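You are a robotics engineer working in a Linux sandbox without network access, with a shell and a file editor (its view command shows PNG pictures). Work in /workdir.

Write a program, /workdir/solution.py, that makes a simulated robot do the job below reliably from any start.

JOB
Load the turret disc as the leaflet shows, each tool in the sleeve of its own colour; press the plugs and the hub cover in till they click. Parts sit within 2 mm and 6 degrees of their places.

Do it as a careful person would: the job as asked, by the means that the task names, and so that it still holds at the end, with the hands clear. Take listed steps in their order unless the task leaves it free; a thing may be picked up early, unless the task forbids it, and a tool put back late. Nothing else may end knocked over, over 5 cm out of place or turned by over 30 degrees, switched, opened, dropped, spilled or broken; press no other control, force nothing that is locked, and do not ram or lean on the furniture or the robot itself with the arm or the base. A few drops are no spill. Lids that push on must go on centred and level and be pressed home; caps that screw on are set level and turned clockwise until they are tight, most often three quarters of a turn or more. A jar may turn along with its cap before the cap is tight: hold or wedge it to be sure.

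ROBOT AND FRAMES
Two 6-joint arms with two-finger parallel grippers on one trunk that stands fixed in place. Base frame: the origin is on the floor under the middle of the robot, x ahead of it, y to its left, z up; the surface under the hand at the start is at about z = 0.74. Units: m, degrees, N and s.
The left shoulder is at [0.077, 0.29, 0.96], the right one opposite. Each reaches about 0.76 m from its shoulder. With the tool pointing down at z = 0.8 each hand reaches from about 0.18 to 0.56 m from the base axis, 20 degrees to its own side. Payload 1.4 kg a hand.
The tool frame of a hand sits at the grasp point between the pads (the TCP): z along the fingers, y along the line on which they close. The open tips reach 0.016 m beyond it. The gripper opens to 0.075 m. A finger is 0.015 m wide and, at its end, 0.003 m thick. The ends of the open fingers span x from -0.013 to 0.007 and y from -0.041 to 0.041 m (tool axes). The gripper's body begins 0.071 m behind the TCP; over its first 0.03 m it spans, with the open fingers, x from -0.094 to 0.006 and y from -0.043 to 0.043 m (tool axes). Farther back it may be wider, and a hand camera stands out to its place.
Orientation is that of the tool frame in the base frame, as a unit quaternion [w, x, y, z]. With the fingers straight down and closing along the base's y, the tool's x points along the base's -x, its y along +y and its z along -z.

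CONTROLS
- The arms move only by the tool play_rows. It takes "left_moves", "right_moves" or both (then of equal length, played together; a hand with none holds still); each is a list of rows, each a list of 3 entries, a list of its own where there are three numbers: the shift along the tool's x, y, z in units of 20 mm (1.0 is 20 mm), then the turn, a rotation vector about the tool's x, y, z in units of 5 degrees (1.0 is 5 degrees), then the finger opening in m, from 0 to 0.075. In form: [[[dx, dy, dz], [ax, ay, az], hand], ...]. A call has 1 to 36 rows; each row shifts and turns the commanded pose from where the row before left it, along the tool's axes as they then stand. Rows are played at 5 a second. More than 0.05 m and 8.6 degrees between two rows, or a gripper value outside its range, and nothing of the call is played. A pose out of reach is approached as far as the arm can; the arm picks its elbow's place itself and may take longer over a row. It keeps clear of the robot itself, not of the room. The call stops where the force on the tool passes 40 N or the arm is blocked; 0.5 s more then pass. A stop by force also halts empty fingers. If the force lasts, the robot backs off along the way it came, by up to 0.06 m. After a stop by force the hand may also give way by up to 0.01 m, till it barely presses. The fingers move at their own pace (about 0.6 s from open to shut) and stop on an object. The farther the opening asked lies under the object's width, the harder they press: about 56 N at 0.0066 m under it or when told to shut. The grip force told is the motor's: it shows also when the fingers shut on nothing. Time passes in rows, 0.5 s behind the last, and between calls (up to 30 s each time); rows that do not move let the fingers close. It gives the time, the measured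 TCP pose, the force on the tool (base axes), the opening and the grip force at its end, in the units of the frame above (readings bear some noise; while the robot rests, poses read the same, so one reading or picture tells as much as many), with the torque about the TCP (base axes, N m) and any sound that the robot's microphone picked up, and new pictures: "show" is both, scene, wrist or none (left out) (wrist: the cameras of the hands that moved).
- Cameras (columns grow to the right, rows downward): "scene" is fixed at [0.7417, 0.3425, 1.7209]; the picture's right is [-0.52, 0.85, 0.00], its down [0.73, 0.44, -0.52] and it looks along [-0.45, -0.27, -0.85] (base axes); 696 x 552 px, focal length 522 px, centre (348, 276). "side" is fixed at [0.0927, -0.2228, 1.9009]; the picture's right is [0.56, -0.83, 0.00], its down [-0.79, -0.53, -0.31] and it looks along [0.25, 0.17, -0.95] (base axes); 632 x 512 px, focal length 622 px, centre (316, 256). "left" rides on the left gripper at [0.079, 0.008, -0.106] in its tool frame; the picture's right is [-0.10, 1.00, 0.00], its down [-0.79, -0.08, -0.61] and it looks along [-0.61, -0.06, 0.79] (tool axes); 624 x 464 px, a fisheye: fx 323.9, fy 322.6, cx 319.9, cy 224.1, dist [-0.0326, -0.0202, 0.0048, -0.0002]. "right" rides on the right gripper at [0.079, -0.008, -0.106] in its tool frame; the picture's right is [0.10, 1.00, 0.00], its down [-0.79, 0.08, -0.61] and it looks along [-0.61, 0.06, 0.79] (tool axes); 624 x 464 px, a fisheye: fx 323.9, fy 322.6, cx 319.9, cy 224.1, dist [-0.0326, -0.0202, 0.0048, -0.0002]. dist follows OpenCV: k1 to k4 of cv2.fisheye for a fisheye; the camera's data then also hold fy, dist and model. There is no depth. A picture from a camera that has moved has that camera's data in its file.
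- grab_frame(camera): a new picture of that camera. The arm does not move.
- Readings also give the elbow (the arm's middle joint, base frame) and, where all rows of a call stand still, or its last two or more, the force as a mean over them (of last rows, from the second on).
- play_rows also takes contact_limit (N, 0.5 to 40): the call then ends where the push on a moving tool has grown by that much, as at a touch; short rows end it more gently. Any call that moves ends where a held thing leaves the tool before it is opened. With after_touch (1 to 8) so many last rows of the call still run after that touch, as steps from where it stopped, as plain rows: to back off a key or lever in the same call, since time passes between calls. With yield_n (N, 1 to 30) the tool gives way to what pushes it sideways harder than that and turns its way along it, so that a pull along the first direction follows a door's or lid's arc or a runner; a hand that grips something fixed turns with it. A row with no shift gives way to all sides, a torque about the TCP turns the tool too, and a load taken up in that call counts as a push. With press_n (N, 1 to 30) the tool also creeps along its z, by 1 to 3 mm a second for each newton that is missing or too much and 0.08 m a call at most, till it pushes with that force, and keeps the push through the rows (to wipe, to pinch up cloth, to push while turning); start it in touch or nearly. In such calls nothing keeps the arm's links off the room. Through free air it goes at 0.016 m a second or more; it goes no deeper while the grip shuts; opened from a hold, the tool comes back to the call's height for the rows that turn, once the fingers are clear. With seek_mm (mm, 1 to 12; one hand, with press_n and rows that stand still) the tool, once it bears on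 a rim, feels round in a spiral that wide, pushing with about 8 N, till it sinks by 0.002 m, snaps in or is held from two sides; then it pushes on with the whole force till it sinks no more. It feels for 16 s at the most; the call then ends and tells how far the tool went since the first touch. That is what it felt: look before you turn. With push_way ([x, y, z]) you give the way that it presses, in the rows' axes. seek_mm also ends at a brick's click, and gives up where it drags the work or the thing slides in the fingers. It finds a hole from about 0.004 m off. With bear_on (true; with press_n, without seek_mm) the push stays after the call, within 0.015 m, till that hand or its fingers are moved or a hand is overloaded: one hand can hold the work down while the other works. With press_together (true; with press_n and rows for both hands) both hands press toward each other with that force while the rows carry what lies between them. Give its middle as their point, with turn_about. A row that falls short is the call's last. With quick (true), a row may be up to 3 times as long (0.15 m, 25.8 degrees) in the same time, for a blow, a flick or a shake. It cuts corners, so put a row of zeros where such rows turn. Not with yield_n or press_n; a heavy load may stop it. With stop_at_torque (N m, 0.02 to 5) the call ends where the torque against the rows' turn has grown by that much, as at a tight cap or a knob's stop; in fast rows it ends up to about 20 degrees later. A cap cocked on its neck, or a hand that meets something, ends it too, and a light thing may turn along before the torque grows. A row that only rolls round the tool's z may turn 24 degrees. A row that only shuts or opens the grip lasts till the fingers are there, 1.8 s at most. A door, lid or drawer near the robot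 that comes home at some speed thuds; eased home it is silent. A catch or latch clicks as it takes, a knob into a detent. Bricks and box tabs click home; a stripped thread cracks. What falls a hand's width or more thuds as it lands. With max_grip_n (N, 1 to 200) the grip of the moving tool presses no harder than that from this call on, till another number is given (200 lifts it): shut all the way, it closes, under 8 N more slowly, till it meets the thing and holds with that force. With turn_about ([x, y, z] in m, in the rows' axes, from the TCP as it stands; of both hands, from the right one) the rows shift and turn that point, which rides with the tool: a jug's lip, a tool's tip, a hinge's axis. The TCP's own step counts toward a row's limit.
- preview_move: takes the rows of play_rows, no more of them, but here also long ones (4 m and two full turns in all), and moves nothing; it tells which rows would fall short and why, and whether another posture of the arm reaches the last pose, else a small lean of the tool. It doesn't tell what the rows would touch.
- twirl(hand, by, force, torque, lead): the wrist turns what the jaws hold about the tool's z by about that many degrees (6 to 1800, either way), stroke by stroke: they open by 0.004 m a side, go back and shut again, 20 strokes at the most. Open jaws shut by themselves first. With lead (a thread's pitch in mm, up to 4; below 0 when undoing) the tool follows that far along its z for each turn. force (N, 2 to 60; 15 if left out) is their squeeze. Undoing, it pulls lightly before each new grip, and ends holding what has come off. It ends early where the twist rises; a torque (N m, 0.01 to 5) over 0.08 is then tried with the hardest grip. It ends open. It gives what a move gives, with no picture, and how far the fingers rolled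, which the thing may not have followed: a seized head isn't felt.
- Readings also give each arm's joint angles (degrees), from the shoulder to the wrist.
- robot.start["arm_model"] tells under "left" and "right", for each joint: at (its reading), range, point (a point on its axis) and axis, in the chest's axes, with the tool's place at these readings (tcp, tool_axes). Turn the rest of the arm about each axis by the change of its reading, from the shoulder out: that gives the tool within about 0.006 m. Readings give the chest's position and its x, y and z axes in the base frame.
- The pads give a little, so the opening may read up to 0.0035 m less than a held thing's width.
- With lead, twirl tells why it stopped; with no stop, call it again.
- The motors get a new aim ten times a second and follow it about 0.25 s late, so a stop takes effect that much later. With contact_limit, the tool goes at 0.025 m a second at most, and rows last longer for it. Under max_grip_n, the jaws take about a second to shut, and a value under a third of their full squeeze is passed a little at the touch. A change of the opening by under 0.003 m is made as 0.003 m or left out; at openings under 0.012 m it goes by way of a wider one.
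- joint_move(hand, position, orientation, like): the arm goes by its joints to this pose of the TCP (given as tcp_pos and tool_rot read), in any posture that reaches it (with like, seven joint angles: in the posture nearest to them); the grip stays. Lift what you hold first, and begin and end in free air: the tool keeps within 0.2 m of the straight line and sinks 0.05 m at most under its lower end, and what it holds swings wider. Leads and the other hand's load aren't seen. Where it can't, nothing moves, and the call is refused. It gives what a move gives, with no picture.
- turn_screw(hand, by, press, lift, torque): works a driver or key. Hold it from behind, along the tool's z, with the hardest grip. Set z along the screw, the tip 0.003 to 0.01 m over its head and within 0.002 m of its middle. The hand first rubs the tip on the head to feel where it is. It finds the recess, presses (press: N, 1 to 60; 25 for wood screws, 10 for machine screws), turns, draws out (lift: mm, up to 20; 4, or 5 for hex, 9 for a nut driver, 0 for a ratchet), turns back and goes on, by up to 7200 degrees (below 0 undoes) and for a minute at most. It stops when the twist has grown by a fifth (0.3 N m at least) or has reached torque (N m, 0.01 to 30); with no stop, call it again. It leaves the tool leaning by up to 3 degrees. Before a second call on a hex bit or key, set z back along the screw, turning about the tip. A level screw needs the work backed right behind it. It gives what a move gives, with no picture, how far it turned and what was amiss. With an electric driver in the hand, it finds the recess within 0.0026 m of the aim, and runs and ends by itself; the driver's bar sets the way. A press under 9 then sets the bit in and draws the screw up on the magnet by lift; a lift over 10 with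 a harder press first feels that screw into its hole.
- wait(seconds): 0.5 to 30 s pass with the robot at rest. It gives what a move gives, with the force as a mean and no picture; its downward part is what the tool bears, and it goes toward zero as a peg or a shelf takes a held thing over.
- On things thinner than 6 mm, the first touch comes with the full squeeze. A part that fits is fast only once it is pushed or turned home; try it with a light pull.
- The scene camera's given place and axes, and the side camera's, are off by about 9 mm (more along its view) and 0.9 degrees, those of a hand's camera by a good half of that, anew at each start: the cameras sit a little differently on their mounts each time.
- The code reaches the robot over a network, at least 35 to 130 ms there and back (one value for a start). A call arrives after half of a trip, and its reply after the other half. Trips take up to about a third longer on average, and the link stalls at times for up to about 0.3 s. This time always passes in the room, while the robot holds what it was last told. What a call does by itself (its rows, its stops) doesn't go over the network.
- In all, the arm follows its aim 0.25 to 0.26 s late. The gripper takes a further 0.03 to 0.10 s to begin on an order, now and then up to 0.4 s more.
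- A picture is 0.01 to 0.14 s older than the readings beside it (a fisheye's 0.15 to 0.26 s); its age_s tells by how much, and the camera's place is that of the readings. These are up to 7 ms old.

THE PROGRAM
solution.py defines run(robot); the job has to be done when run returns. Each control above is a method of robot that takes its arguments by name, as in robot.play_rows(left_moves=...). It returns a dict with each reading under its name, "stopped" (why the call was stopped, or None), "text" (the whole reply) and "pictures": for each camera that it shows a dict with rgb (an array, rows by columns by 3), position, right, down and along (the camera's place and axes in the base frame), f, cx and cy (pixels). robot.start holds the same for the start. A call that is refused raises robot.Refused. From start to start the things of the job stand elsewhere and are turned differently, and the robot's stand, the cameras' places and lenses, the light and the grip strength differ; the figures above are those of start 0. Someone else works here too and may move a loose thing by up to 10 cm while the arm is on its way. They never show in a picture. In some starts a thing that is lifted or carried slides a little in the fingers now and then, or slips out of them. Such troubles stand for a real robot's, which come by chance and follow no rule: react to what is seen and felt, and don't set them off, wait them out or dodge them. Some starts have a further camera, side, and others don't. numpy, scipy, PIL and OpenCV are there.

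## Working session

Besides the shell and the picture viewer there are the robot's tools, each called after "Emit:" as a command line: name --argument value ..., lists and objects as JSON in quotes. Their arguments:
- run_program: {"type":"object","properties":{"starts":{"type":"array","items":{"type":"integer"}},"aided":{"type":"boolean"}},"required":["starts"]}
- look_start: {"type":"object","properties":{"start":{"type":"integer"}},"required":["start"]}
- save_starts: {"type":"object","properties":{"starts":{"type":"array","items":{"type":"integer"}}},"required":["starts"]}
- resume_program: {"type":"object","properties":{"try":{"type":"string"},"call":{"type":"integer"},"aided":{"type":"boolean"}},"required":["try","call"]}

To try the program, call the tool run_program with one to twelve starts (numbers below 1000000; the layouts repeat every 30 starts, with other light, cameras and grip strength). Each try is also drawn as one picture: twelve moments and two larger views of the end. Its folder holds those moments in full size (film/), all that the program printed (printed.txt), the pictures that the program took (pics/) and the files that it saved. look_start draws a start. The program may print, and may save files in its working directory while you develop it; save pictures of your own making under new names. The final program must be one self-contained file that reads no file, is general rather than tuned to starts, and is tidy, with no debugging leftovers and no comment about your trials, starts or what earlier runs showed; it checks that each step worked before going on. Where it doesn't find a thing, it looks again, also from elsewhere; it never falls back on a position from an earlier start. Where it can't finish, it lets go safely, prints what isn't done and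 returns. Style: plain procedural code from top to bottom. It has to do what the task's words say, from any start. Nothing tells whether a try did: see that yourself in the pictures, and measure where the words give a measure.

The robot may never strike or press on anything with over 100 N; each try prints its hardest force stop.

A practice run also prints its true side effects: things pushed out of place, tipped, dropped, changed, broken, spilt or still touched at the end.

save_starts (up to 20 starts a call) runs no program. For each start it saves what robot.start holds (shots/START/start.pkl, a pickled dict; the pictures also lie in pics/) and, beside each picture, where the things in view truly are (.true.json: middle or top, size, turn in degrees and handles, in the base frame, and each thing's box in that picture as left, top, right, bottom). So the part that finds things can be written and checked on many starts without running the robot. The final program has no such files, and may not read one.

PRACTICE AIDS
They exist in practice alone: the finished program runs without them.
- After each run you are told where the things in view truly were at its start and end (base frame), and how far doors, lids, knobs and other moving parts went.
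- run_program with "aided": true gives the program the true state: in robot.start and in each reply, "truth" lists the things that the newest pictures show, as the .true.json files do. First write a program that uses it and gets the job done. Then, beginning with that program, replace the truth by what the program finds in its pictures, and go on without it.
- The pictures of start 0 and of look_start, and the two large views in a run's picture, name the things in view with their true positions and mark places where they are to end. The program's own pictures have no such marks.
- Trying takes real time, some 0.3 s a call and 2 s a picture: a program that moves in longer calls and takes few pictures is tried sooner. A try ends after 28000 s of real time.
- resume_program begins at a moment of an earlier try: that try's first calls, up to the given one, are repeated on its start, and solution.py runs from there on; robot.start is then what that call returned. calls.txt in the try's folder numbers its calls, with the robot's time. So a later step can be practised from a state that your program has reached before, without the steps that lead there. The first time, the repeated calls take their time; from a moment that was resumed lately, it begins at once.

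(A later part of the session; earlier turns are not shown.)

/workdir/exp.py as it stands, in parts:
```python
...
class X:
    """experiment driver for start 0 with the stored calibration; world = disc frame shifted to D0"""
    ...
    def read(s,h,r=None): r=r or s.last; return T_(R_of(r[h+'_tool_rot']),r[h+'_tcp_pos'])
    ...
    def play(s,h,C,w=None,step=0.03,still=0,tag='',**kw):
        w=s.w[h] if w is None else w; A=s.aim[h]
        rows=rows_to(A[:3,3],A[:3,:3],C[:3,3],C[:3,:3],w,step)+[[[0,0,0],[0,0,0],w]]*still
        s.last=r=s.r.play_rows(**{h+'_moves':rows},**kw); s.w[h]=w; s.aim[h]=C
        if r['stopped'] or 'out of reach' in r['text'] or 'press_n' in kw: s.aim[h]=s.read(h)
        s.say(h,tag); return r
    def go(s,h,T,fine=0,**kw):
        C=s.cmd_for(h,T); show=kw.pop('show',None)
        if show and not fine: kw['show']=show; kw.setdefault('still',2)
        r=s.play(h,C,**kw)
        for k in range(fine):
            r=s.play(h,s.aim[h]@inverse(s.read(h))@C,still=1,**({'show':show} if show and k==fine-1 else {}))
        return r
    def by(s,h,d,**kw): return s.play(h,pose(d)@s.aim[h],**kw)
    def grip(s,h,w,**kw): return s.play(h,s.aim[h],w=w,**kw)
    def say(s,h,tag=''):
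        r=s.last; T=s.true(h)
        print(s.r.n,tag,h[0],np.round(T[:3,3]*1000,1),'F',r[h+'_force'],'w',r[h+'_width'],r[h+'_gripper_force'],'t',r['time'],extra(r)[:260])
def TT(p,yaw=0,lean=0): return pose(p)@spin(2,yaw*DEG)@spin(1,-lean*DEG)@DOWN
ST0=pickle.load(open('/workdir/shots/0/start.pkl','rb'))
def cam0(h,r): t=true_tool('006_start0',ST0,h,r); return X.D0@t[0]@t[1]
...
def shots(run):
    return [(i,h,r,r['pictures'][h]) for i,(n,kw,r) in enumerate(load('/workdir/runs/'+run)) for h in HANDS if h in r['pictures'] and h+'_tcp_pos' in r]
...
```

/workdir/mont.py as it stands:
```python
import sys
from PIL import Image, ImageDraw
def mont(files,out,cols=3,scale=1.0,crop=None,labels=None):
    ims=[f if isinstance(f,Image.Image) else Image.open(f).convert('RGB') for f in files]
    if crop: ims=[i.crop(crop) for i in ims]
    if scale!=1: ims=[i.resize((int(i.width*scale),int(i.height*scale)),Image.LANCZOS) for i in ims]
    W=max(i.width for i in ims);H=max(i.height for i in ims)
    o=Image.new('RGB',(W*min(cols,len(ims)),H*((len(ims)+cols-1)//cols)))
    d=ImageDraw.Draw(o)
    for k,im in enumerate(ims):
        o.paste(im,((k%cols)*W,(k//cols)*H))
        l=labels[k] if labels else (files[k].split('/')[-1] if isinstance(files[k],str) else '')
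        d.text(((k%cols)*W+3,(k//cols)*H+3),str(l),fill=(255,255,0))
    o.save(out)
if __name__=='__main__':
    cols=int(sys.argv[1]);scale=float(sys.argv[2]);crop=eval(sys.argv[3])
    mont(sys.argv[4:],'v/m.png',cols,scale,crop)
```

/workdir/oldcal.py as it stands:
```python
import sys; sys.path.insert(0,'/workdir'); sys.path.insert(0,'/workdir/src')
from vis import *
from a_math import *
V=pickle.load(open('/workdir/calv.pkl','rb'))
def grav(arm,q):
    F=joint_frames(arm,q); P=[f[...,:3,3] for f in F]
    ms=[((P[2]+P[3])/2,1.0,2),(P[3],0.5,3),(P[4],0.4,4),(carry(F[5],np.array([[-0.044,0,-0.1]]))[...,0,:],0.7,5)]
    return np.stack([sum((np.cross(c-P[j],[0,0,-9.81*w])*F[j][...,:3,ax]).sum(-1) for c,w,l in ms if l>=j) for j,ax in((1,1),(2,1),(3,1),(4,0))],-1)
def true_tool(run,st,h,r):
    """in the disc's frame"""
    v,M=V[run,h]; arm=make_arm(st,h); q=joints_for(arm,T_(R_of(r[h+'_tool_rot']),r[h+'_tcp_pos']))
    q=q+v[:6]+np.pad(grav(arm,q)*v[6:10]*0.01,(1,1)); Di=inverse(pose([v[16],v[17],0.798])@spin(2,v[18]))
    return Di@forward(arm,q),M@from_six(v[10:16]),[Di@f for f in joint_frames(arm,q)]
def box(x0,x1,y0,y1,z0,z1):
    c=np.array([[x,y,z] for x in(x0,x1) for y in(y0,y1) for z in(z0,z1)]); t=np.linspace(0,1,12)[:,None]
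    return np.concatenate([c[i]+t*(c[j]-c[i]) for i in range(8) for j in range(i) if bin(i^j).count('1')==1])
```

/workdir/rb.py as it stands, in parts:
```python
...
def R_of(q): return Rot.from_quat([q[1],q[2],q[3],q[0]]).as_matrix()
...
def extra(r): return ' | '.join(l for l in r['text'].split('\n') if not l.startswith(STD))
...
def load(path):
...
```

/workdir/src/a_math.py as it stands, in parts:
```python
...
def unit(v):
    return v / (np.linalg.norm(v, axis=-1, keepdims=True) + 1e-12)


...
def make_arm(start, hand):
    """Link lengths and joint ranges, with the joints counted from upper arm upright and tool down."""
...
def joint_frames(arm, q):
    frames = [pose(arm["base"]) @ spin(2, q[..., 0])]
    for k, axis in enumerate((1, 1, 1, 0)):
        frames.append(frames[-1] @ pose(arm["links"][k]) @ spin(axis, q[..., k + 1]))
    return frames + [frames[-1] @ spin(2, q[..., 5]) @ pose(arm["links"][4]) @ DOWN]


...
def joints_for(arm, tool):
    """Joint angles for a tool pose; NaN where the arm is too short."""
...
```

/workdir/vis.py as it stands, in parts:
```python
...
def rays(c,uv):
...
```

View /workdir/v/m.png

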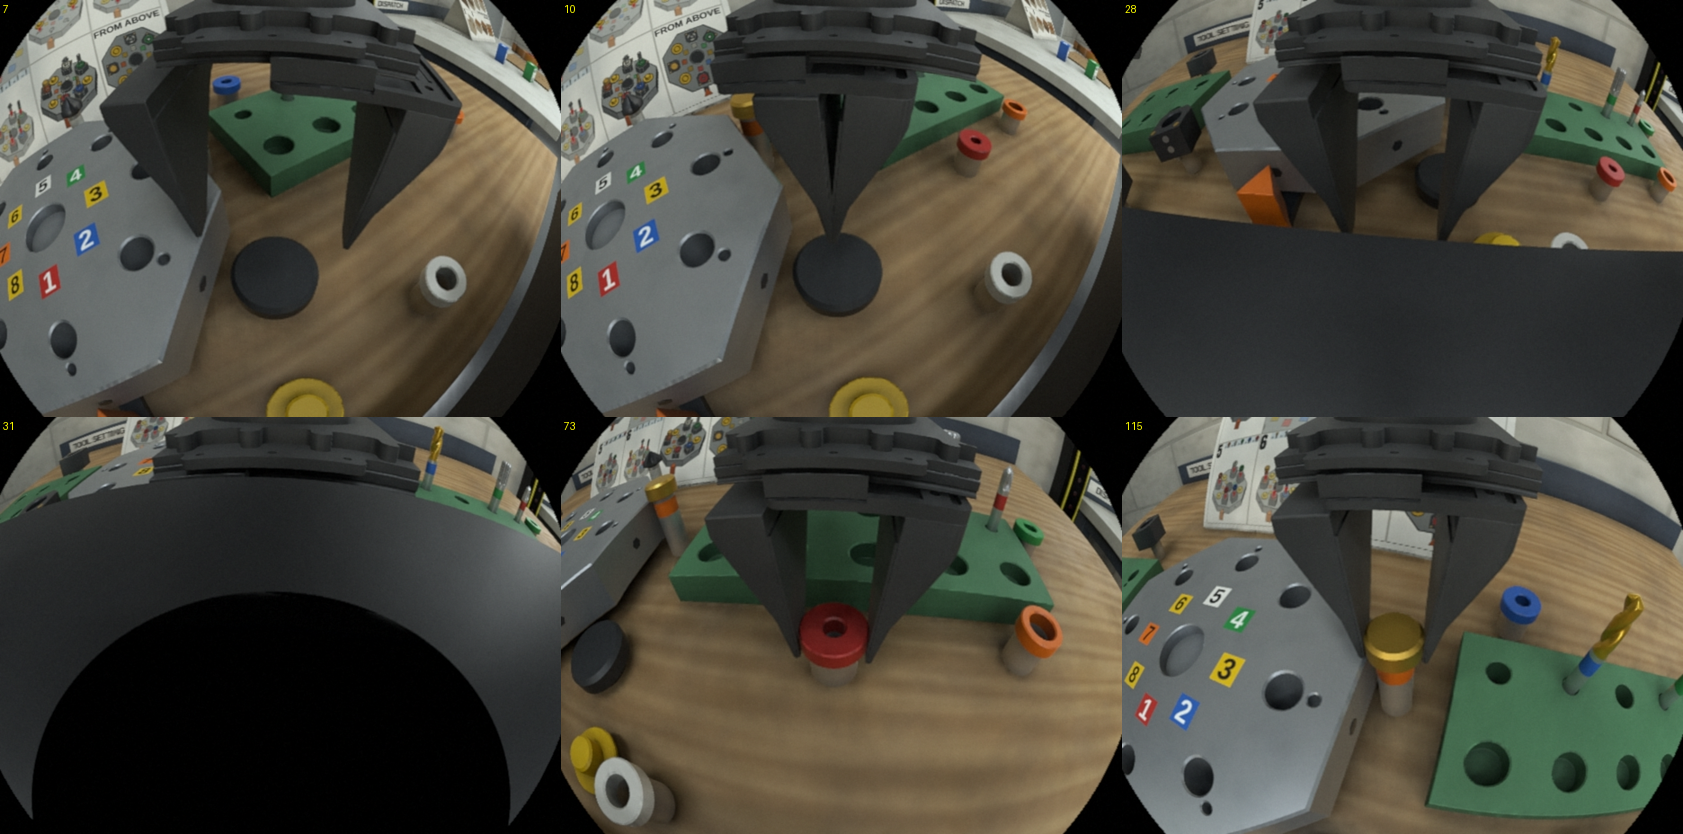

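View /workdir/v/a.png

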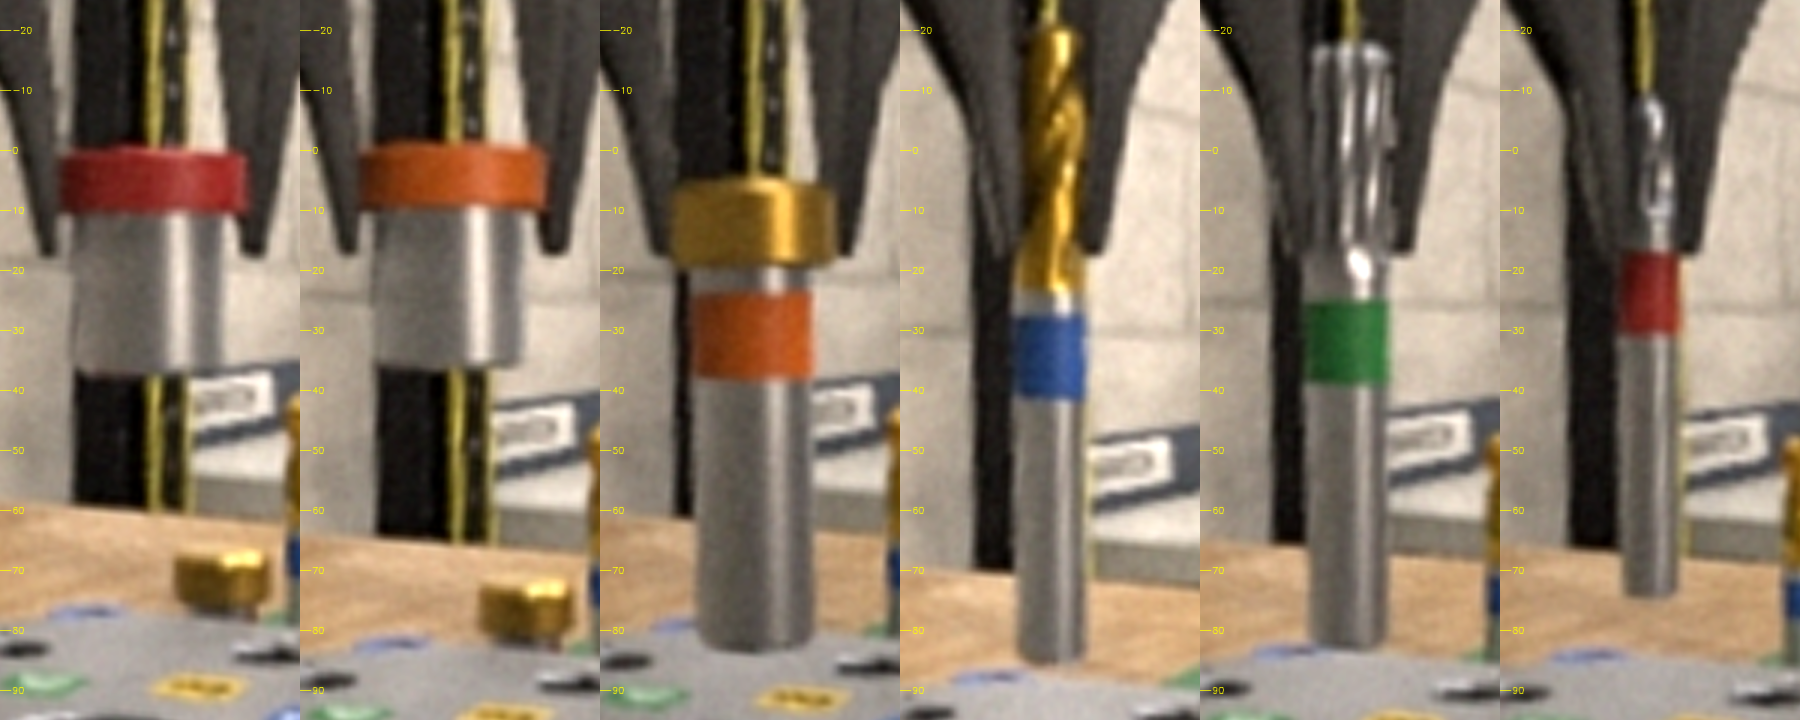

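```bash
cd /workdir && python3 - <<'E'
from exp import *
from mont import *
S={i:(c,cam0(h,r),r) for i,h,r,c in shots('011_start0') if i}
S10={i:(c,cam0(h,r),r) for i,h,r,c in shots('010_start0') if i}
def line(obs):
    # line along y: solve x,z
    A=[];b=[]
    for (c,T,r),uv in obs:
        d=T[:3,:3]@rays(c,np.array(uv,float)); n=unit(np.array([d[2],-d[0]])); A.append(n); b.append(n@T[[0,2],3])
    A=np.array(A);b=np.array(b); s=np.linalg.lstsq(A,b,rcond=None)[0]; return s,A@s-b
f=lambda u,v,k,s=1:(623-(u/s-624*(k%3)),463-(v/s-464*(k//3)))
print(line([(S[28],f(1400,238,2,.9)),(S[28],f(1150,210,2,.9)),(S[28],f(1660,251,2,.9)),(S[31],f(280,476,3,.9)),(S10[11],f(128,880,3)),(S10[11],f(160,680,3)),(S10[15],f(466,1350,6)),(S10[16],f(1065,1340,7))]))
print(S[31][1][:3,3],S[28][1][:3,3])
ims=[Image.open(f'shots/{k}/pics/000_scene.png').convert('RGB') for k in (2,5,8,11,14,17)]
mont(ims,'v/m.png',3,0.85,labels=(2,5,8,11,14,17))
E
```

```text
(array([0.166, 0.86 ]), array([-0.0014, -0.0014, -0.0009,  0.0023, -0.0024, -0.0018, -0.0034,  0.0097]))
[ 0.1269 -0.1472  0.8776] [ 0.1273 -0.1474  0.9171]
```

View /workdir/v/m.png

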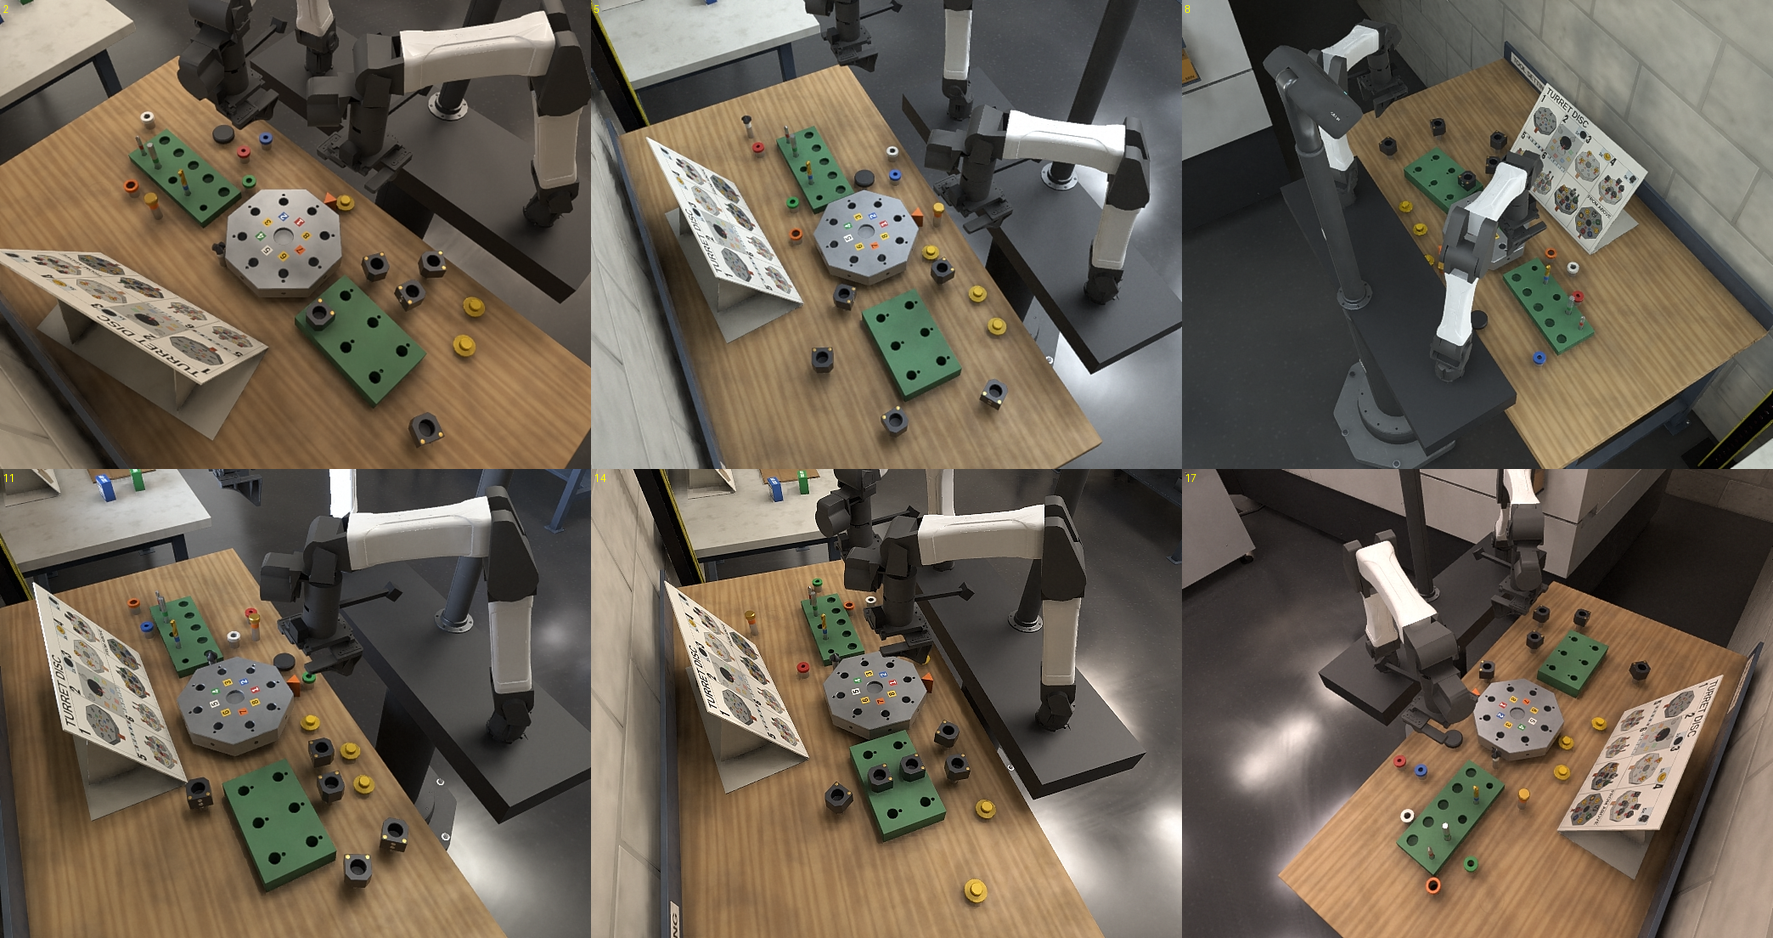

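```bash
cd /workdir && python3 - <<'E'
s=open('exp.py').read()
s=s.replace("extra(r)[:260])","short(r))")
s=s.replace("def TT(","""import re
def short(r):
    t=re.sub(r'stops so far: \\d+, the hardest at \\d+ N( \\| )?','',extra(r))
    t=t.replace('the force on the tool changed by as much as was asked; the commanded pose now lies on the row\\'s line, as far along as the tool got','TOUCH').replace(' (the readings are from after the stop); the commanded pose is now the measured one','')
    return t[:260]
def TT(""")
s=s.replace("print(s.r.n,tag,","if tag or short(r): print(s.r.n,tag,")
open('exp.py','w').write(s)
E
cat > solution.py <<'E'
import sys; sys.path.insert(0,'/workdir')
from exp import *
def run(robot):
    x=X(robot); go=x.go
    go('left',TT([0.28,0.3,1.0])); go('right',TT([0.28,-0.3,1.0]))
    def show(h,tag,lean=0):
        o='left' if h=='right' else 'right'; m=np.array([1,1 if h=='right' else -1,1]); sg=m[1]
        Vw=np.array([0.28,0.11,0.90])*m+[0,-0.05*(h=='left'),0]; u=np.array([0.5,-0.866,0])*m
        go(h,TT(Vw+0.18*u+[0,0,0.06],-55*sg*(lean==0)+20*sg*(lean>0),lean))
        go(o,TT(Vw+[0,0,0.03],-60*sg,55)); go(o,TT(Vw,-60*sg,55))
        for yaw in ((-55,0,35) if lean==0 else (20,35)):
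            go(h,TT(Vw+0.14*u+[0,0,0.03],yaw*sg,lean),show='wrist',tag='show'); x.grip(o,0.075,show='wrist')
        go(o,TT(Vw+[0,0,0.05],-60*sg,55)); go(o,TT([0.28,0.3*sg,1.0]))
    def pick(h,tag,p,yaw,lean,w,lift=0.15):
        p=np.array(p)
        go(h,TT(p+[0,0,lift],yaw,lean),w=w); go(h,TT(p+[0,0,0.06],yaw,lean),show='wrist',fine=1)
        go(h,TT(p,yaw,lean),contact_limit=15,fine=1,tag='at '+tag,show='wrist')
        x.grip(h,0.0,show='wrist',tag='shut')
        go(h,TT(p+[0,0,0.06],yaw,lean),step=0.01); go(h,TT(p+[0,0,lift],yaw,lean),show='wrist')
    def put(h,tag,p,yaw,lean,w,up,press=False):
        p=np.array(p)
        go(h,TT(p+[0,0,0.1],yaw,lean)); go(h,TT(p+[0,0,up+0.01],yaw,lean),fine=1); go(h,TT(p+[0,0,up],yaw,lean),contact_limit=15,show='wrist',tag='hover '+tag)
        go(h,TT(p+[0,0,-0.015],yaw,lean),contact_limit=12,tag='down',show='wrist')
        if press:
            for k in range(4):
                r=x.by(h,[0,0,-0.004],tag='press',step=0.002,still=2,show='wrist')
                if r['stopped']: break
            x.play(h,x.read(h),tag='relax')
        x.grip(h,w,tag='open'); go(h,TT(p+[0,0,0.1],yaw,lean),step=0.015,show='wrist')
    pick('right','cover',[0.2884,-0.1746,0.756],45,35,0.066); show('right','cover',35)
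    put('right','cover',[0.381,-0.05,0.815],45,35,0.066,0.015,True); go('right',TT([0.28,-0.3,1.0]))
    pick('left','plug',[0.494,0.059,0.772],-45,12,0.034); show('left','plug',12)
    put('left','plug',[0.441,0.010,0.822],-45,12,0.034,0.025,True)
    pick('left','holder',[0.222,0.148,0.798],-64,0,0.065); show('left','holder')
    put('left','holder',[0.381,0.035,0.828],0,0,0.058,0.04)
E
```

```text
(no output)
```

Emit:
run_program --starts '[0]' --aided true

```text
start 0: the program crashed; ended at 52 s after 32 calls; force stops 0; side effects: none; picture: runs/012_start0/film.png
truly, at the start (base frame, m): tool holder middle [0.206, 0.378, 0.775], turned 22.0 degrees; red reducing sleeve middle [0.309, -0.335, 0.758], turned 128.0 degrees; spotting drill middle [0.44, -0.458, 0.786], turned -90.0 degrees; tool holder middle [0.303, 0.087, 0.775], turned -164.0 degrees; blue reducing sleeve middle [0.501, -0.256, 0.758], turned -49.0 degrees; twist drill middle [0.44, -0.296, 0.798], turned -90.0 degrees; tool holder middle [0.222, 0.148, 0.775], turned 26.0 degrees; green reducing sleeve middle [0.443, -0.5, 0.758], turned -2.0 degrees; reamer middle [0.44, -0.404, 0.794], turned -90.0 degrees; tool holder middle [0.239, 0.28, 0.775], turned -114.0 degrees; white reducing sleeve middle [0.214, -0.251, 0.758], turned -145.0 degrees; countersink middle [0.529, -0.085, 0.782], turned -177.0 degrees; tool holder middle [0.525, 0.227, 0.775], turned 104.0 degrees; orange reducing sleeve middle [0.322, -0.452, 0.758], turned 24.0 degrees; bar stop middle [0.416, -0.183, 0.778], turned 165.0 degrees; blanking plug middle [0.208, -0.139, 0.753], turned 153.0 degrees
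truly, at the end (base frame, m): tool holder middle [0.206, 0.378, 0.775], turned 22.0 degrees; red reducing sleeve middle [0.309, -0.335, 0.758], turned 128.0 degrees; spotting drill middle [0.44, -0.458, 0.786], turned -90.0 degrees; tool holder middle [0.303, 0.087, 0.775], turned -164.0 degrees; blue reducing sleeve middle [0.501, -0.256, 0.758], turned -49.0 degrees; twist drill middle [0.44, -0.296, 0.798], turned -90.0 degrees; tool holder middle [0.222, 0.148, 0.775], turned 26.0 degrees; green reducing sleeve middle [0.443, -0.5, 0.758], turned -2.0 degrees; reamer middle [0.44, -0.404, 0.794], turned -90.0 degrees; tool holder middle [0.239, 0.28, 0.775], turned -114.0 degrees; white reducing sleeve middle [0.214, -0.251, 0.758], turned -145.0 degrees; countersink middle [0.529, -0.085, 0.782], turned -177.0 degrees; tool holder middle [0.525, 0.227, 0.775], turned 104.0 degrees; orange reducing sleeve middle [0.322, -0.452, 0.758], turned 24.0 degrees; bar stop middle [0.416, -0.183, 0.778], turned 165.0 degrees; blanking plug middle [0.208, -0.139, 0.753], turned 153.0 degrees
  r = _umath_linalg.det(a, signature=signature)
Traceback (most recent call last):
  File "solution.py", line 32, in run
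    pick('left','plug',[0.494,0.059,0.772],-45,12,0.034); show('left','plug',12)
    ~~~~^^^^^^^^^^^^^^^^^^^^^^^^^^^^^^^^^^^^^^^^^^^^^^^^
  File "solution.py", line 16, in pick
    go(h,TT(p+[0,0,lift],yaw,lean),w=w); go(h,TT(p+[0,0,0.06],yaw,lean),show='wrist',fine=1)
    ~~^^^^^^^^^^^^^^^^^^^^^^^^^^^^^^^^^
  File "/workdir/exp.py", line 27, in go
    r=s.play(h,C,**kw)
  File "/workdir/exp.py", line 20, in play
    rows=rows_to(A[:3,3],A[:3,:3],C[:3,3],C[:3,:3],w,step)+[[[0,0,0],[0,0,0],w]]*still
         ~~~~~~~^^^^^^^^^^^^^^^^^^^^^^^^^^^^^^^^^^^^^^^^^^
  File "/workdir/rb.py", line 10, in rows_to
    rv=Rot.from_matrix(R0.T@R1).as_rotvec()
       ~~~~~~~~~~~~~~~^^^^^^^^^
  File "scipy/spatial/transform/_rotation.pyx", line 1159, in scipy.spatial.transform._rotation.Rotation.from_matrix
numpy.linalg.LinAlgError: SVD did not converge
```

```bash
cd /workdir && cat runs/012_start0/out.txt; cat >> exp.py <<'E'
def sheet(run,idx=None,cols=4,scale=0.75,crop=None):
    from mont import mont,Image
    S=[(i,h,c) for i,h,r,c in shots(run) if i and (idx is None or i in idx)]
    mont([Image.fromarray(c['rgb']).rotate(180) for i,h,c in S],'/workdir/v/m.png',cols,scale,crop,labels=[f'{i}{h[0]}' for i,h,c in S])
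E
python3 -c "
from exp import *
sheet('012_start0')"
```

```text
6 at cover r [ 289.2 -173.7  759.1] F [-2.9, -3.1, 10.4] w 0.0658 0.1 t 11.2 
8 shut r [ 294.7 -170.6  758.7] F [-1.6, -1.8, 8.0] w 0.0529 56.5 t 13.9 
14 show r [350.  -12.2 931.4] F [-0.8, -0.4, 0.8] w 0.0529 56.6 t 24.8 
16 show r [349.5 -11.9 927.3] F [-4.2, -3.5, -2.3] w 0.0529 55.4 t 27.2 
23 hover cover r [380.8 -50.7 830.9] F [0.3, 1.2, 1.0] w 0.0529 56.2 t 36.7 
24 down r [385.6 -45.6 819.4] F [1.7, 1.5, -0.9] w 0.0529 55.8 t 38.5 stopped in row 2 (right hand): TOUCH
25 press r [385.9 -44.8 818.9] F [-0.2, -1.0, 1.8] w 0.0529 56.3 t 40.1 
26 press r [388.2 -43.7 818.7] F [-1.8, -0.4, 4.3] w 0.0529 55.4 t 41.8 
27 press r [390.3 -41.5 818.5] F [-1.1, -0.3, 4.6] w 0.0529 56.4 t 43.4 
28 press r [393.1 -39.3 818.3] F [-1.5, -1.0, 6.0] w 0.0529 55.8 t 45.0 
29 relax r [394.  -38.8 819.6] F [3.9, 3.1, -1.3] w 0.0529 55.5 t 45.9 
30 open r [393.6 -38.4 819.4] F [0.4, -0.2, 1.1] w 0.0658 0.0 t 47.1 
LIMIT [-28.7014      nan      nan      nan      nan -18.8188]
```

View /workdir/v/m.png

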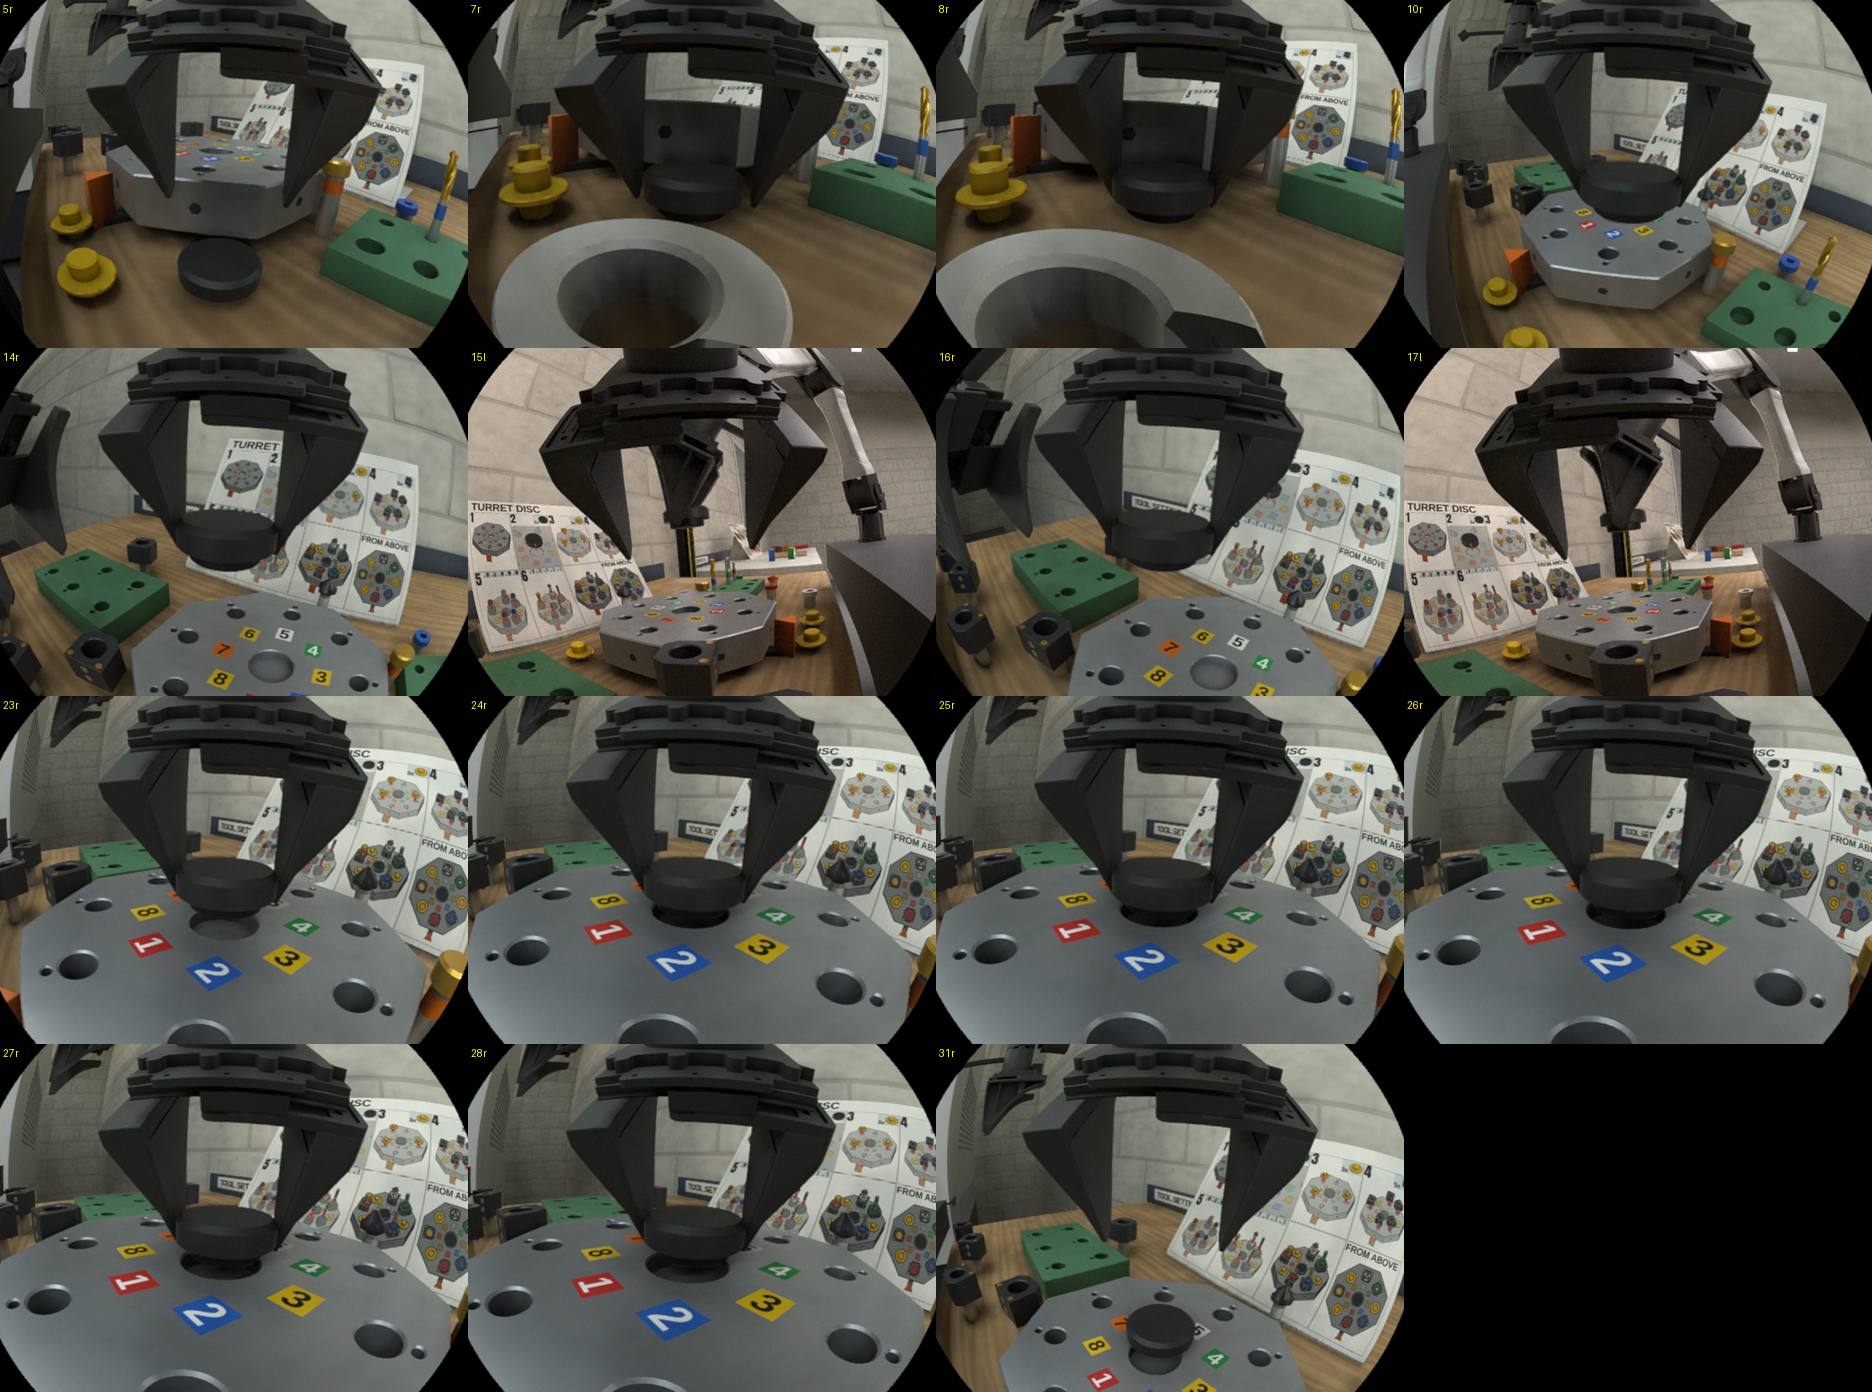

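```bash
cd /workdir && cat > stiff.py <<'E'
from exp import *
def jac(arm,q):
    F=joint_frames(arm,q); ax=[F[k][:3,a] for k,a in enumerate((2,1,1,1,0))]+[-F[5][:3,2]]; P=[f[:3,3] for f in F[:5]]+[F[4][:3,3]]
    return np.array([np.r_[np.cross(a,F[5][:3,3]-p),a] for a,p in zip(ax,P)]).T
def series(run,h):
    L=load('runs/'+run); st=L[0][2]; arm=make_arm(ST0,h); T=T_(R_of(st[h+'_tool_rot']),st[h+'_tcp_pos']); out=[]
    for i,(n,kw,r) in enumerate(L):
        if h+'_moves' not in kw: continue
        for d,a,w in kw[h+'_moves']: T=T@ex(np.r_[np.array(d)*0.02,np.radians(a)*5])
        Tr=T_(R_of(r[h+'_tool_rot']),r[h+'_tcp_pos'])
        if short(r): T=Tr
        q=joints_for(arm,Tr); out.append((i,joints_for(arm,T)-q,-jac(arm,q).T@np.r_[r[h+'_force'],r[h+'_moment']],bool(short(r))))
    return out
if __name__=='__main__':
    for i,dq,tau,s in series('012_start0','right'):
        if i in (5,6,7,8,22,23,24,25,26,27,28,29,30): print(i,np.round(dq/DEG,2),np.round(tau,2),s)
    S=series('006_start0','right'); dq=np.array([s[1] for s in S]); tau=np.array([s[2] for s in S])
    for j in range(6): print(j,np.polyfit(dq[:,j],tau[:,j],1),np.corrcoef(dq[:,j],tau[:,j])[0,1],dq[:,j].std()/DEG,tau[:,j].std())
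E
python3 stiff.py
```

```text
5 [-0.13 -0.03  0.24  0.03  0.4   0.27] [-0.09 -0.06 -0.3  -0.2  -0.09  0.01] False
6 [-0.27  1.09  0.35 -1.45  0.27  0.14] [ 0.2   1.49 -0.17 -0.12 -0.24  0.04] False
7 [ 0.3   1.76 -0.24 -0.73 -0.69  0.17] [ 0.7   2.55 -0.91 -0.33 -0.26 -0.01] False
8 [-0.11  0.81  0.2   1.07 -0.32  0.52] [ 0.18  1.3   0.19  0.1  -0.04  0.01] False
22 [ 0.01 -0.09  0.2  -0.28  0.01  0.46] [-0.32 -0.01 -0.33 -0.24 -0.12  0.06] False
23 [ 0.13  0.22  0.   -0.29 -0.11  0.18] [-0.29  0.46  0.6   0.25 -0.11  0.04] False
24 [0. 0. 0. 0. 0. 0.] [-0.02 -0.07  0.57  0.36  0.    0.04] True
25 [-0.12  0.56  0.02 -0.22  0.14  0.05] [ 0.23  0.51  0.15 -0.07  0.05 -0.04] False
26 [ 0.01  0.91  0.31 -0.33 -0.05 -0.07] [-0.33  1.33  0.48 -0.03 -0.23  0.09] False
27 [-0.08  1.35  0.23  0.3   0.03  0.09] [-0.15  1.56  0.82  0.15 -0.1   0.06] False
28 [ 0.01  1.69  0.23  1.01 -0.25  0.03] [-0.05  2.02  0.95  0.16 -0.1   0.05] False
29 [ 0.    0.24 -0.38  0.8   0.08  0.15] [-0.02  0.09  1.43  0.81  0.1  -0.07] False
30 [-0.14  0.2  -0.38  0.8   0.24  0.12] [ 0.17  0.5   0.44  0.2   0.06 -0.03] False
0 [9.9614 0.0301] 0.17703545714981658 0.18215870925164648 0.17889145187202174
1 [-15.7692  -0.0817] -0.2900453767629219 0.3020694909259352 0.2866341574383574
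2 [44.2144 -0.0151] 0.4228216291842108 0.37429387106052187 0.6831188155893195
3 [-25.0382  -0.0098] -0.2667612494985519 0.2846059159427753 0.4662311996707774
4 [-4.1369  0.0109] -0.17464571242681098 0.2578104848099574 0.10658446250920552
5 [ 4.276  -0.0198] 0.2566021771652316 0.2529348329032171 0.07356420187714206
```

```bash
cd /workdir && cat > solution.py <<'E'
import sys; sys.path.insert(0,'/workdir')
from exp import *
def run(robot):
    x=X(robot); go=x.go; h='right'
    go('left',TT([0.28,0.3,1.0])); go('right',TT([0.28,-0.3,1.0]))
    p=np.array([0.33,-0.07,0.819])
    for yaw,lean in ((40,0),(40,30),(-40,20)):
        go(h,TT(p+[0,0,0.08],yaw,lean),w=0.0); go(h,TT(p+[0,0,0.01],yaw,lean),fine=1,tag='hover %d %d'%(yaw,lean))
        for k in range(7):
            r=x.by(h,[0,0,-0.008],tag='press',step=0.002,still=2)
            if r['stopped']: break
        go(h,TT(p+[0,0,0.03],yaw,lean),step=0.01); go(h,TT(p+[0,0,0.003],yaw,lean),fine=1,tag='hover')
        for f in (10,28):
            x.play(h,x.aim[h],still=14,press_n=f,push_way=list(x.aim[h][:3,:3].T@[0,0,-1]),tag='press_n')
        go(h,TT(p+[0,0,0.08],yaw,lean),step=0.01,tag='up')
E
```

```text
(no output)
```

Emit:
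run_program --starts '[0]' --aided true

```text
start 0: the program ran to its end; ended at 95 s after 49 calls; force stops 3, the hardest at 42 N; side effects: none; picture: runs/013_start0/film.png
truly, at the start (base frame, m): tool holder middle [0.206, 0.378, 0.775], turned 22.0 degrees; red reducing sleeve middle [0.309, -0.335, 0.758], turned 128.0 degrees; spotting drill middle [0.44, -0.458, 0.786], turned -90.0 degrees; tool holder middle [0.303, 0.087, 0.775], turned -164.0 degrees; blue reducing sleeve middle [0.501, -0.256, 0.758], turned -49.0 degrees; twist drill middle [0.44, -0.296, 0.798], turned -90.0 degrees; tool holder middle [0.222, 0.148, 0.775], turned 26.0 degrees; green reducing sleeve middle [0.443, -0.5, 0.758], turned -2.0 degrees; reamer middle [0.44, -0.404, 0.794], turned -90.0 degrees; tool holder middle [0.239, 0.28, 0.775], turned -114.0 degrees; white reducing sleeve middle [0.214, -0.251, 0.758], turned -145.0 degrees; countersink middle [0.529, -0.085, 0.782], turned -177.0 degrees; tool holder middle [0.525, 0.227, 0.775], turned 104.0 degrees; orange reducing sleeve middle [0.322, -0.452, 0.758], turned 24.0 degrees; bar stop middle [0.416, -0.183, 0.778], turned 165.0 degrees; blanking plug middle [0.208, -0.139, 0.753], turned 153.0 degrees
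truly, at the end (base frame, m): tool holder middle [0.206, 0.378, 0.775], turned 22.0 degrees; red reducing sleeve middle [0.309, -0.335, 0.758], turned 128.0 degrees; spotting drill middle [0.44, -0.458, 0.786], turned -90.0 degrees; tool holder middle [0.303, 0.087, 0.775], turned -164.0 degrees; blue reducing sleeve middle [0.501, -0.256, 0.758], turned -49.0 degrees; twist drill middle [0.44, -0.296, 0.798], turned -90.0 degrees; tool holder middle [0.222, 0.148, 0.775], turned 26.0 degrees; green reducing sleeve middle [0.443, -0.5, 0.758], turned -2.0 degrees; reamer middle [0.44, -0.404, 0.794], turned -90.0 degrees; tool holder middle [0.239, 0.28, 0.775], turned -114.0 degrees; white reducing sleeve middle [0.214, -0.251, 0.758], turned -145.0 degrees; countersink middle [0.529, -0.085, 0.782], turned -177.0 degrees; tool holder middle [0.525, 0.227, 0.775], turned 104.0 degrees; orange reducing sleeve middle [0.322, -0.452, 0.758], turned 24.0 degrees; bar stop middle [0.416, -0.183, 0.778], turned 165.0 degrees; blanking plug middle [0.208, -0.139, 0.753], turned 153.0 degrees
```

```bash
cd /workdir && cut -c1-230 runs/013_start0/out.txt; python3 - <<'E'
from stiff import *
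for i,dq,tau,s in series('013_start0','right'):
    if 5<i<13 or 20<i<28 or 35<i<43: print(i,np.round(dq/DEG,2),np.round(tau,2),s)
E
```

```text
4 hover 40 0 r [330.3 -69.  830.3] F [4.1, 3.4, 0.0] w 0.0 42.7 t 7.0 
6 press r [330.2 -70.3 822.4] F [0.0, 0.2, 0.5] w 0.0 42.4 t 10.1 
7 press r [330.8 -70.1 818.5] F [-0.8, -1.1, 4.0] w 0.0 42.4 t 12.1 
8 press r [330.7 -70.  818.2] F [-0.9, -0.5, 7.1] w 0.0 42.5 t 14.0 
9 press r [330.3 -69.5 817.7] F [1.2, 2.0, 11.4] w 0.0 42.5 t 16.0 
10 press r [330.  -69.3 817.4] F [3.3, 1.9, 15.7] w 0.0 42.5 t 18.0 
11 press r [330.1 -69.5 817.1] F [2.7, 2.3, 18.7] w 0.0 43.1 t 20.0 
12 press r [330.  -69.5 816.8] F [2.0, 1.9, 22.3] w 0.0 42.8 t 22.0 
14 hover r [327.8 -69.8 824. ] F [0.6, 0.1, 0.9] w 0.0 42.8 t 25.0 
16 press_n r [329.6 -69.8 817.8] F [0.5, 1.4, 10.5] w 0.0 42.6 t 29.6 
17 press_n r [329.3 -69.5 816.3] F [-1.8, -1.7, 27.4] w 0.0 42.6 t 33.2 
18 up r [329.6 -70.5 840.6] F [-0.5, 0.4, -1.1] w 0.0 42.8 t 35.6 
20 hover 40 30 r [331.6 -68.3 820.5] F [1.0, 0.2, 0.4] w 0.0 0.0 t 38.4 stopped in row 3 (right hand): the force on the tool passed its limit at 40 N
22 press r [328.9 -70.3 820.9] F [-0.6, 0.0, 1.5] w 0.0 0.0 t 41.4 
23 press r [330.1 -69.8 819.3] F [-1.6, -2.1, 7.7] w 0.0 0.0 t 43.4 
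24 press r [330.4 -70.2 818.9] F [-3.3, -2.3, 14.0] w 0.0 0.1 t 45.4 
25 press r [330.3 -70.  818.4] F [-7.7, -5.9, 21.7] w 0.0 0.1 t 47.6 
26 press r [329.7 -70.6 816.1] F [-9.6, -8.0, 29.1] w 0.0 0.0 t 49.6 
27 press r [327.7 -72.5 819.2] F [-0.8, -1.6, 3.1] w 0.0 0.3 t 51.2 stopped in row 6 (right hand): the force on the tool passed its limit at 42 N
29 hover r [332.2 -69.1 819.7] F [-0.3, 0.8, 1.5] w 0.0 0.1 t 53.2 
31 press_n r [331.4 -69.3 818.9] F [-3.1, -3.9, 13.4] w 0.0 0.0 t 57.8 
32 press_n r [330.7 -70.6 814.6] F [-11.1, -8.1, 29.1] w 0.0 0.0 t 61.4 
33 up r [328.2 -71.1 867.7] F [-0.1, -0.8, -0.9] w 0.0 0.1 t 63.8 
35 hover -40 20 r [329.3 -68.  818.8] F [-1.9, -0.2, 13.2] w 0.0 0.0 t 68.0 
37 press r [329.8 -68.7 819.2] F [-1.7, 1.5, 10.0] w 0.0 0.0 t 71.0 
38 press r [329.5 -68.7 818.7] F [-0.8, 2.5, 15.3] w 0.0 0.0 t 73.0 
39 press r [329.5 -68.6 818.3] F [-2.1, 0.4, 20.5] w 0.0 0.0 t 75.0 
40 press r [329.7 -68.4 817.8] F [-3.6, -1.1, 24.9] w 0.0 0.0 t 77.0 
41 press r [329.2 -68.7 816.8] F [-4.8, -2.7, 29.6] w 0.0 0.0 t 79.0 
42 press r [328.5 -69.4 814. ] F [-6.5, -2.7, 32.7] w 0.0 0.0 t 81.0 
43 press r [323.8 -73.  820.3] F [-0.3, -0.3, 2.9] w 0.0 0.1 t 82.8 stopped in row 7 (right hand): the force on the tool passed its limit at 40 N
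45 hover r [335.2 -64.  819.6] F [-0.6, 0.9, 4.7] w 0.0001 0.3 t 84.8 
47 press_n r [333.6 -65.4 818.9] F [0.1, 0.7, 11.4] w 0.0001 0.5 t 89.4 
48 press_n r [333.8 -65.2 817.4] F [-4.5, -2.0, 28.3] w 0.0001 1.3 t 93.0 
49 up r [323.9 -75.8 850.2] F [0.3, -0.2, -1.3] w 0.0 0.0 t 95.4 
6 [ 0.06  0.59 -0.18  0.15 -0.25 -0.09] [-0.02  0.19  0.14  0.01 -0.    0.04] False
7 [ 0.07  1.    0.19 -0.53 -0.21 -0.11] [ 0.09  1.18  0.28 -0.46  0.06 -0.03] False
8 [ 0.05  1.84  0.75 -1.92 -0.21 -0.09] [-0.11  2.23  0.91 -0.56 -0.03 -0.02] False
9 [-0.04  2.69  1.24 -3.27 -0.21  0.01] [-0.28  4.05  2.74 -0.06 -0.14  0.03] False
10 [-0.08  3.6   1.69 -4.62 -0.21  0.05] [ 0.2   5.63  3.98  0.04  0.13 -0.05] False
11 [-0.05  4.55  2.07 -5.96 -0.21  0.02] [-0.03  6.6   4.44 -0.15 -0.02  0.01] False
12 [-0.06  5.55  2.39 -7.27 -0.21  0.03] [-0.09  7.64  4.76 -0.54 -0.09  0.01] False
21 [-0.05 -0.38 -0.35  0.34 -0.02 -0.07] [ 0.   -0.02  0.33  0.25 -0.01 -0.03] False
22 [-0.13  0.07 -0.02 -0.24  0.09 -0.02] [-0.15  0.38  0.16 -0.05 -0.13  0.04] False
23 [-0.04  1.04  0.53 -1.51  0.03 -0.08] [ 0.15  2.15  0.98 -0.02  0.02 -0.06] False
24 [ 0.01  2.49  0.81 -3.    0.1  -0.07] [-0.1   3.95  1.99  0.07 -0.06  0.04] False
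25 [-0.02  3.98  1.01 -4.42  0.07 -0.07] [-0.16  5.79  1.87 -0.49 -0.13  0.02] False
26 [-0.02  5.11  1.39 -6.2   0.11 -0.05] [ 0.02  7.75  2.59 -0.61 -0.06  0.04] False
27 [0. 0. 0. 0. 0. 0.] [ 0.29  0.68  0.06 -0.25  0.18 -0.02] True
36 [-0.01 -3.34 -2.51  6.53 -0.38 -0.62] [-0.67  2.32  2.19  0.55 -0.23  0.12] False
37 [-0.08 -2.37 -2.02  5.35 -0.27 -0.45] [-0.73  3.21  1.98 -0.11 -0.2   0.03] False
38 [-0.09 -1.5  -1.39  3.95 -0.32 -0.46] [-0.81  5.15  3.62  0.22 -0.22  0.07] False
39 [-0.1  -0.7  -0.59  2.35 -0.32 -0.44] [-0.5   6.57  3.86 -0.32 -0.12  0.02] False
40 [-0.12  0.06  0.24  0.83 -0.34 -0.95] [-0.45  7.73  3.99 -0.83 -0.01 -0.09] False
41 [-0.17  1.1   0.5  -0.3  -0.28 -1.04] [-0.23  9.04  4.3  -1.22  0.09 -0.1 ] False
42 [-0.24  1.67  1.03 -1.64 -0.14 -1.56] [-0.66  9.88  4.43 -1.52 -0.05 -0.18] False
```

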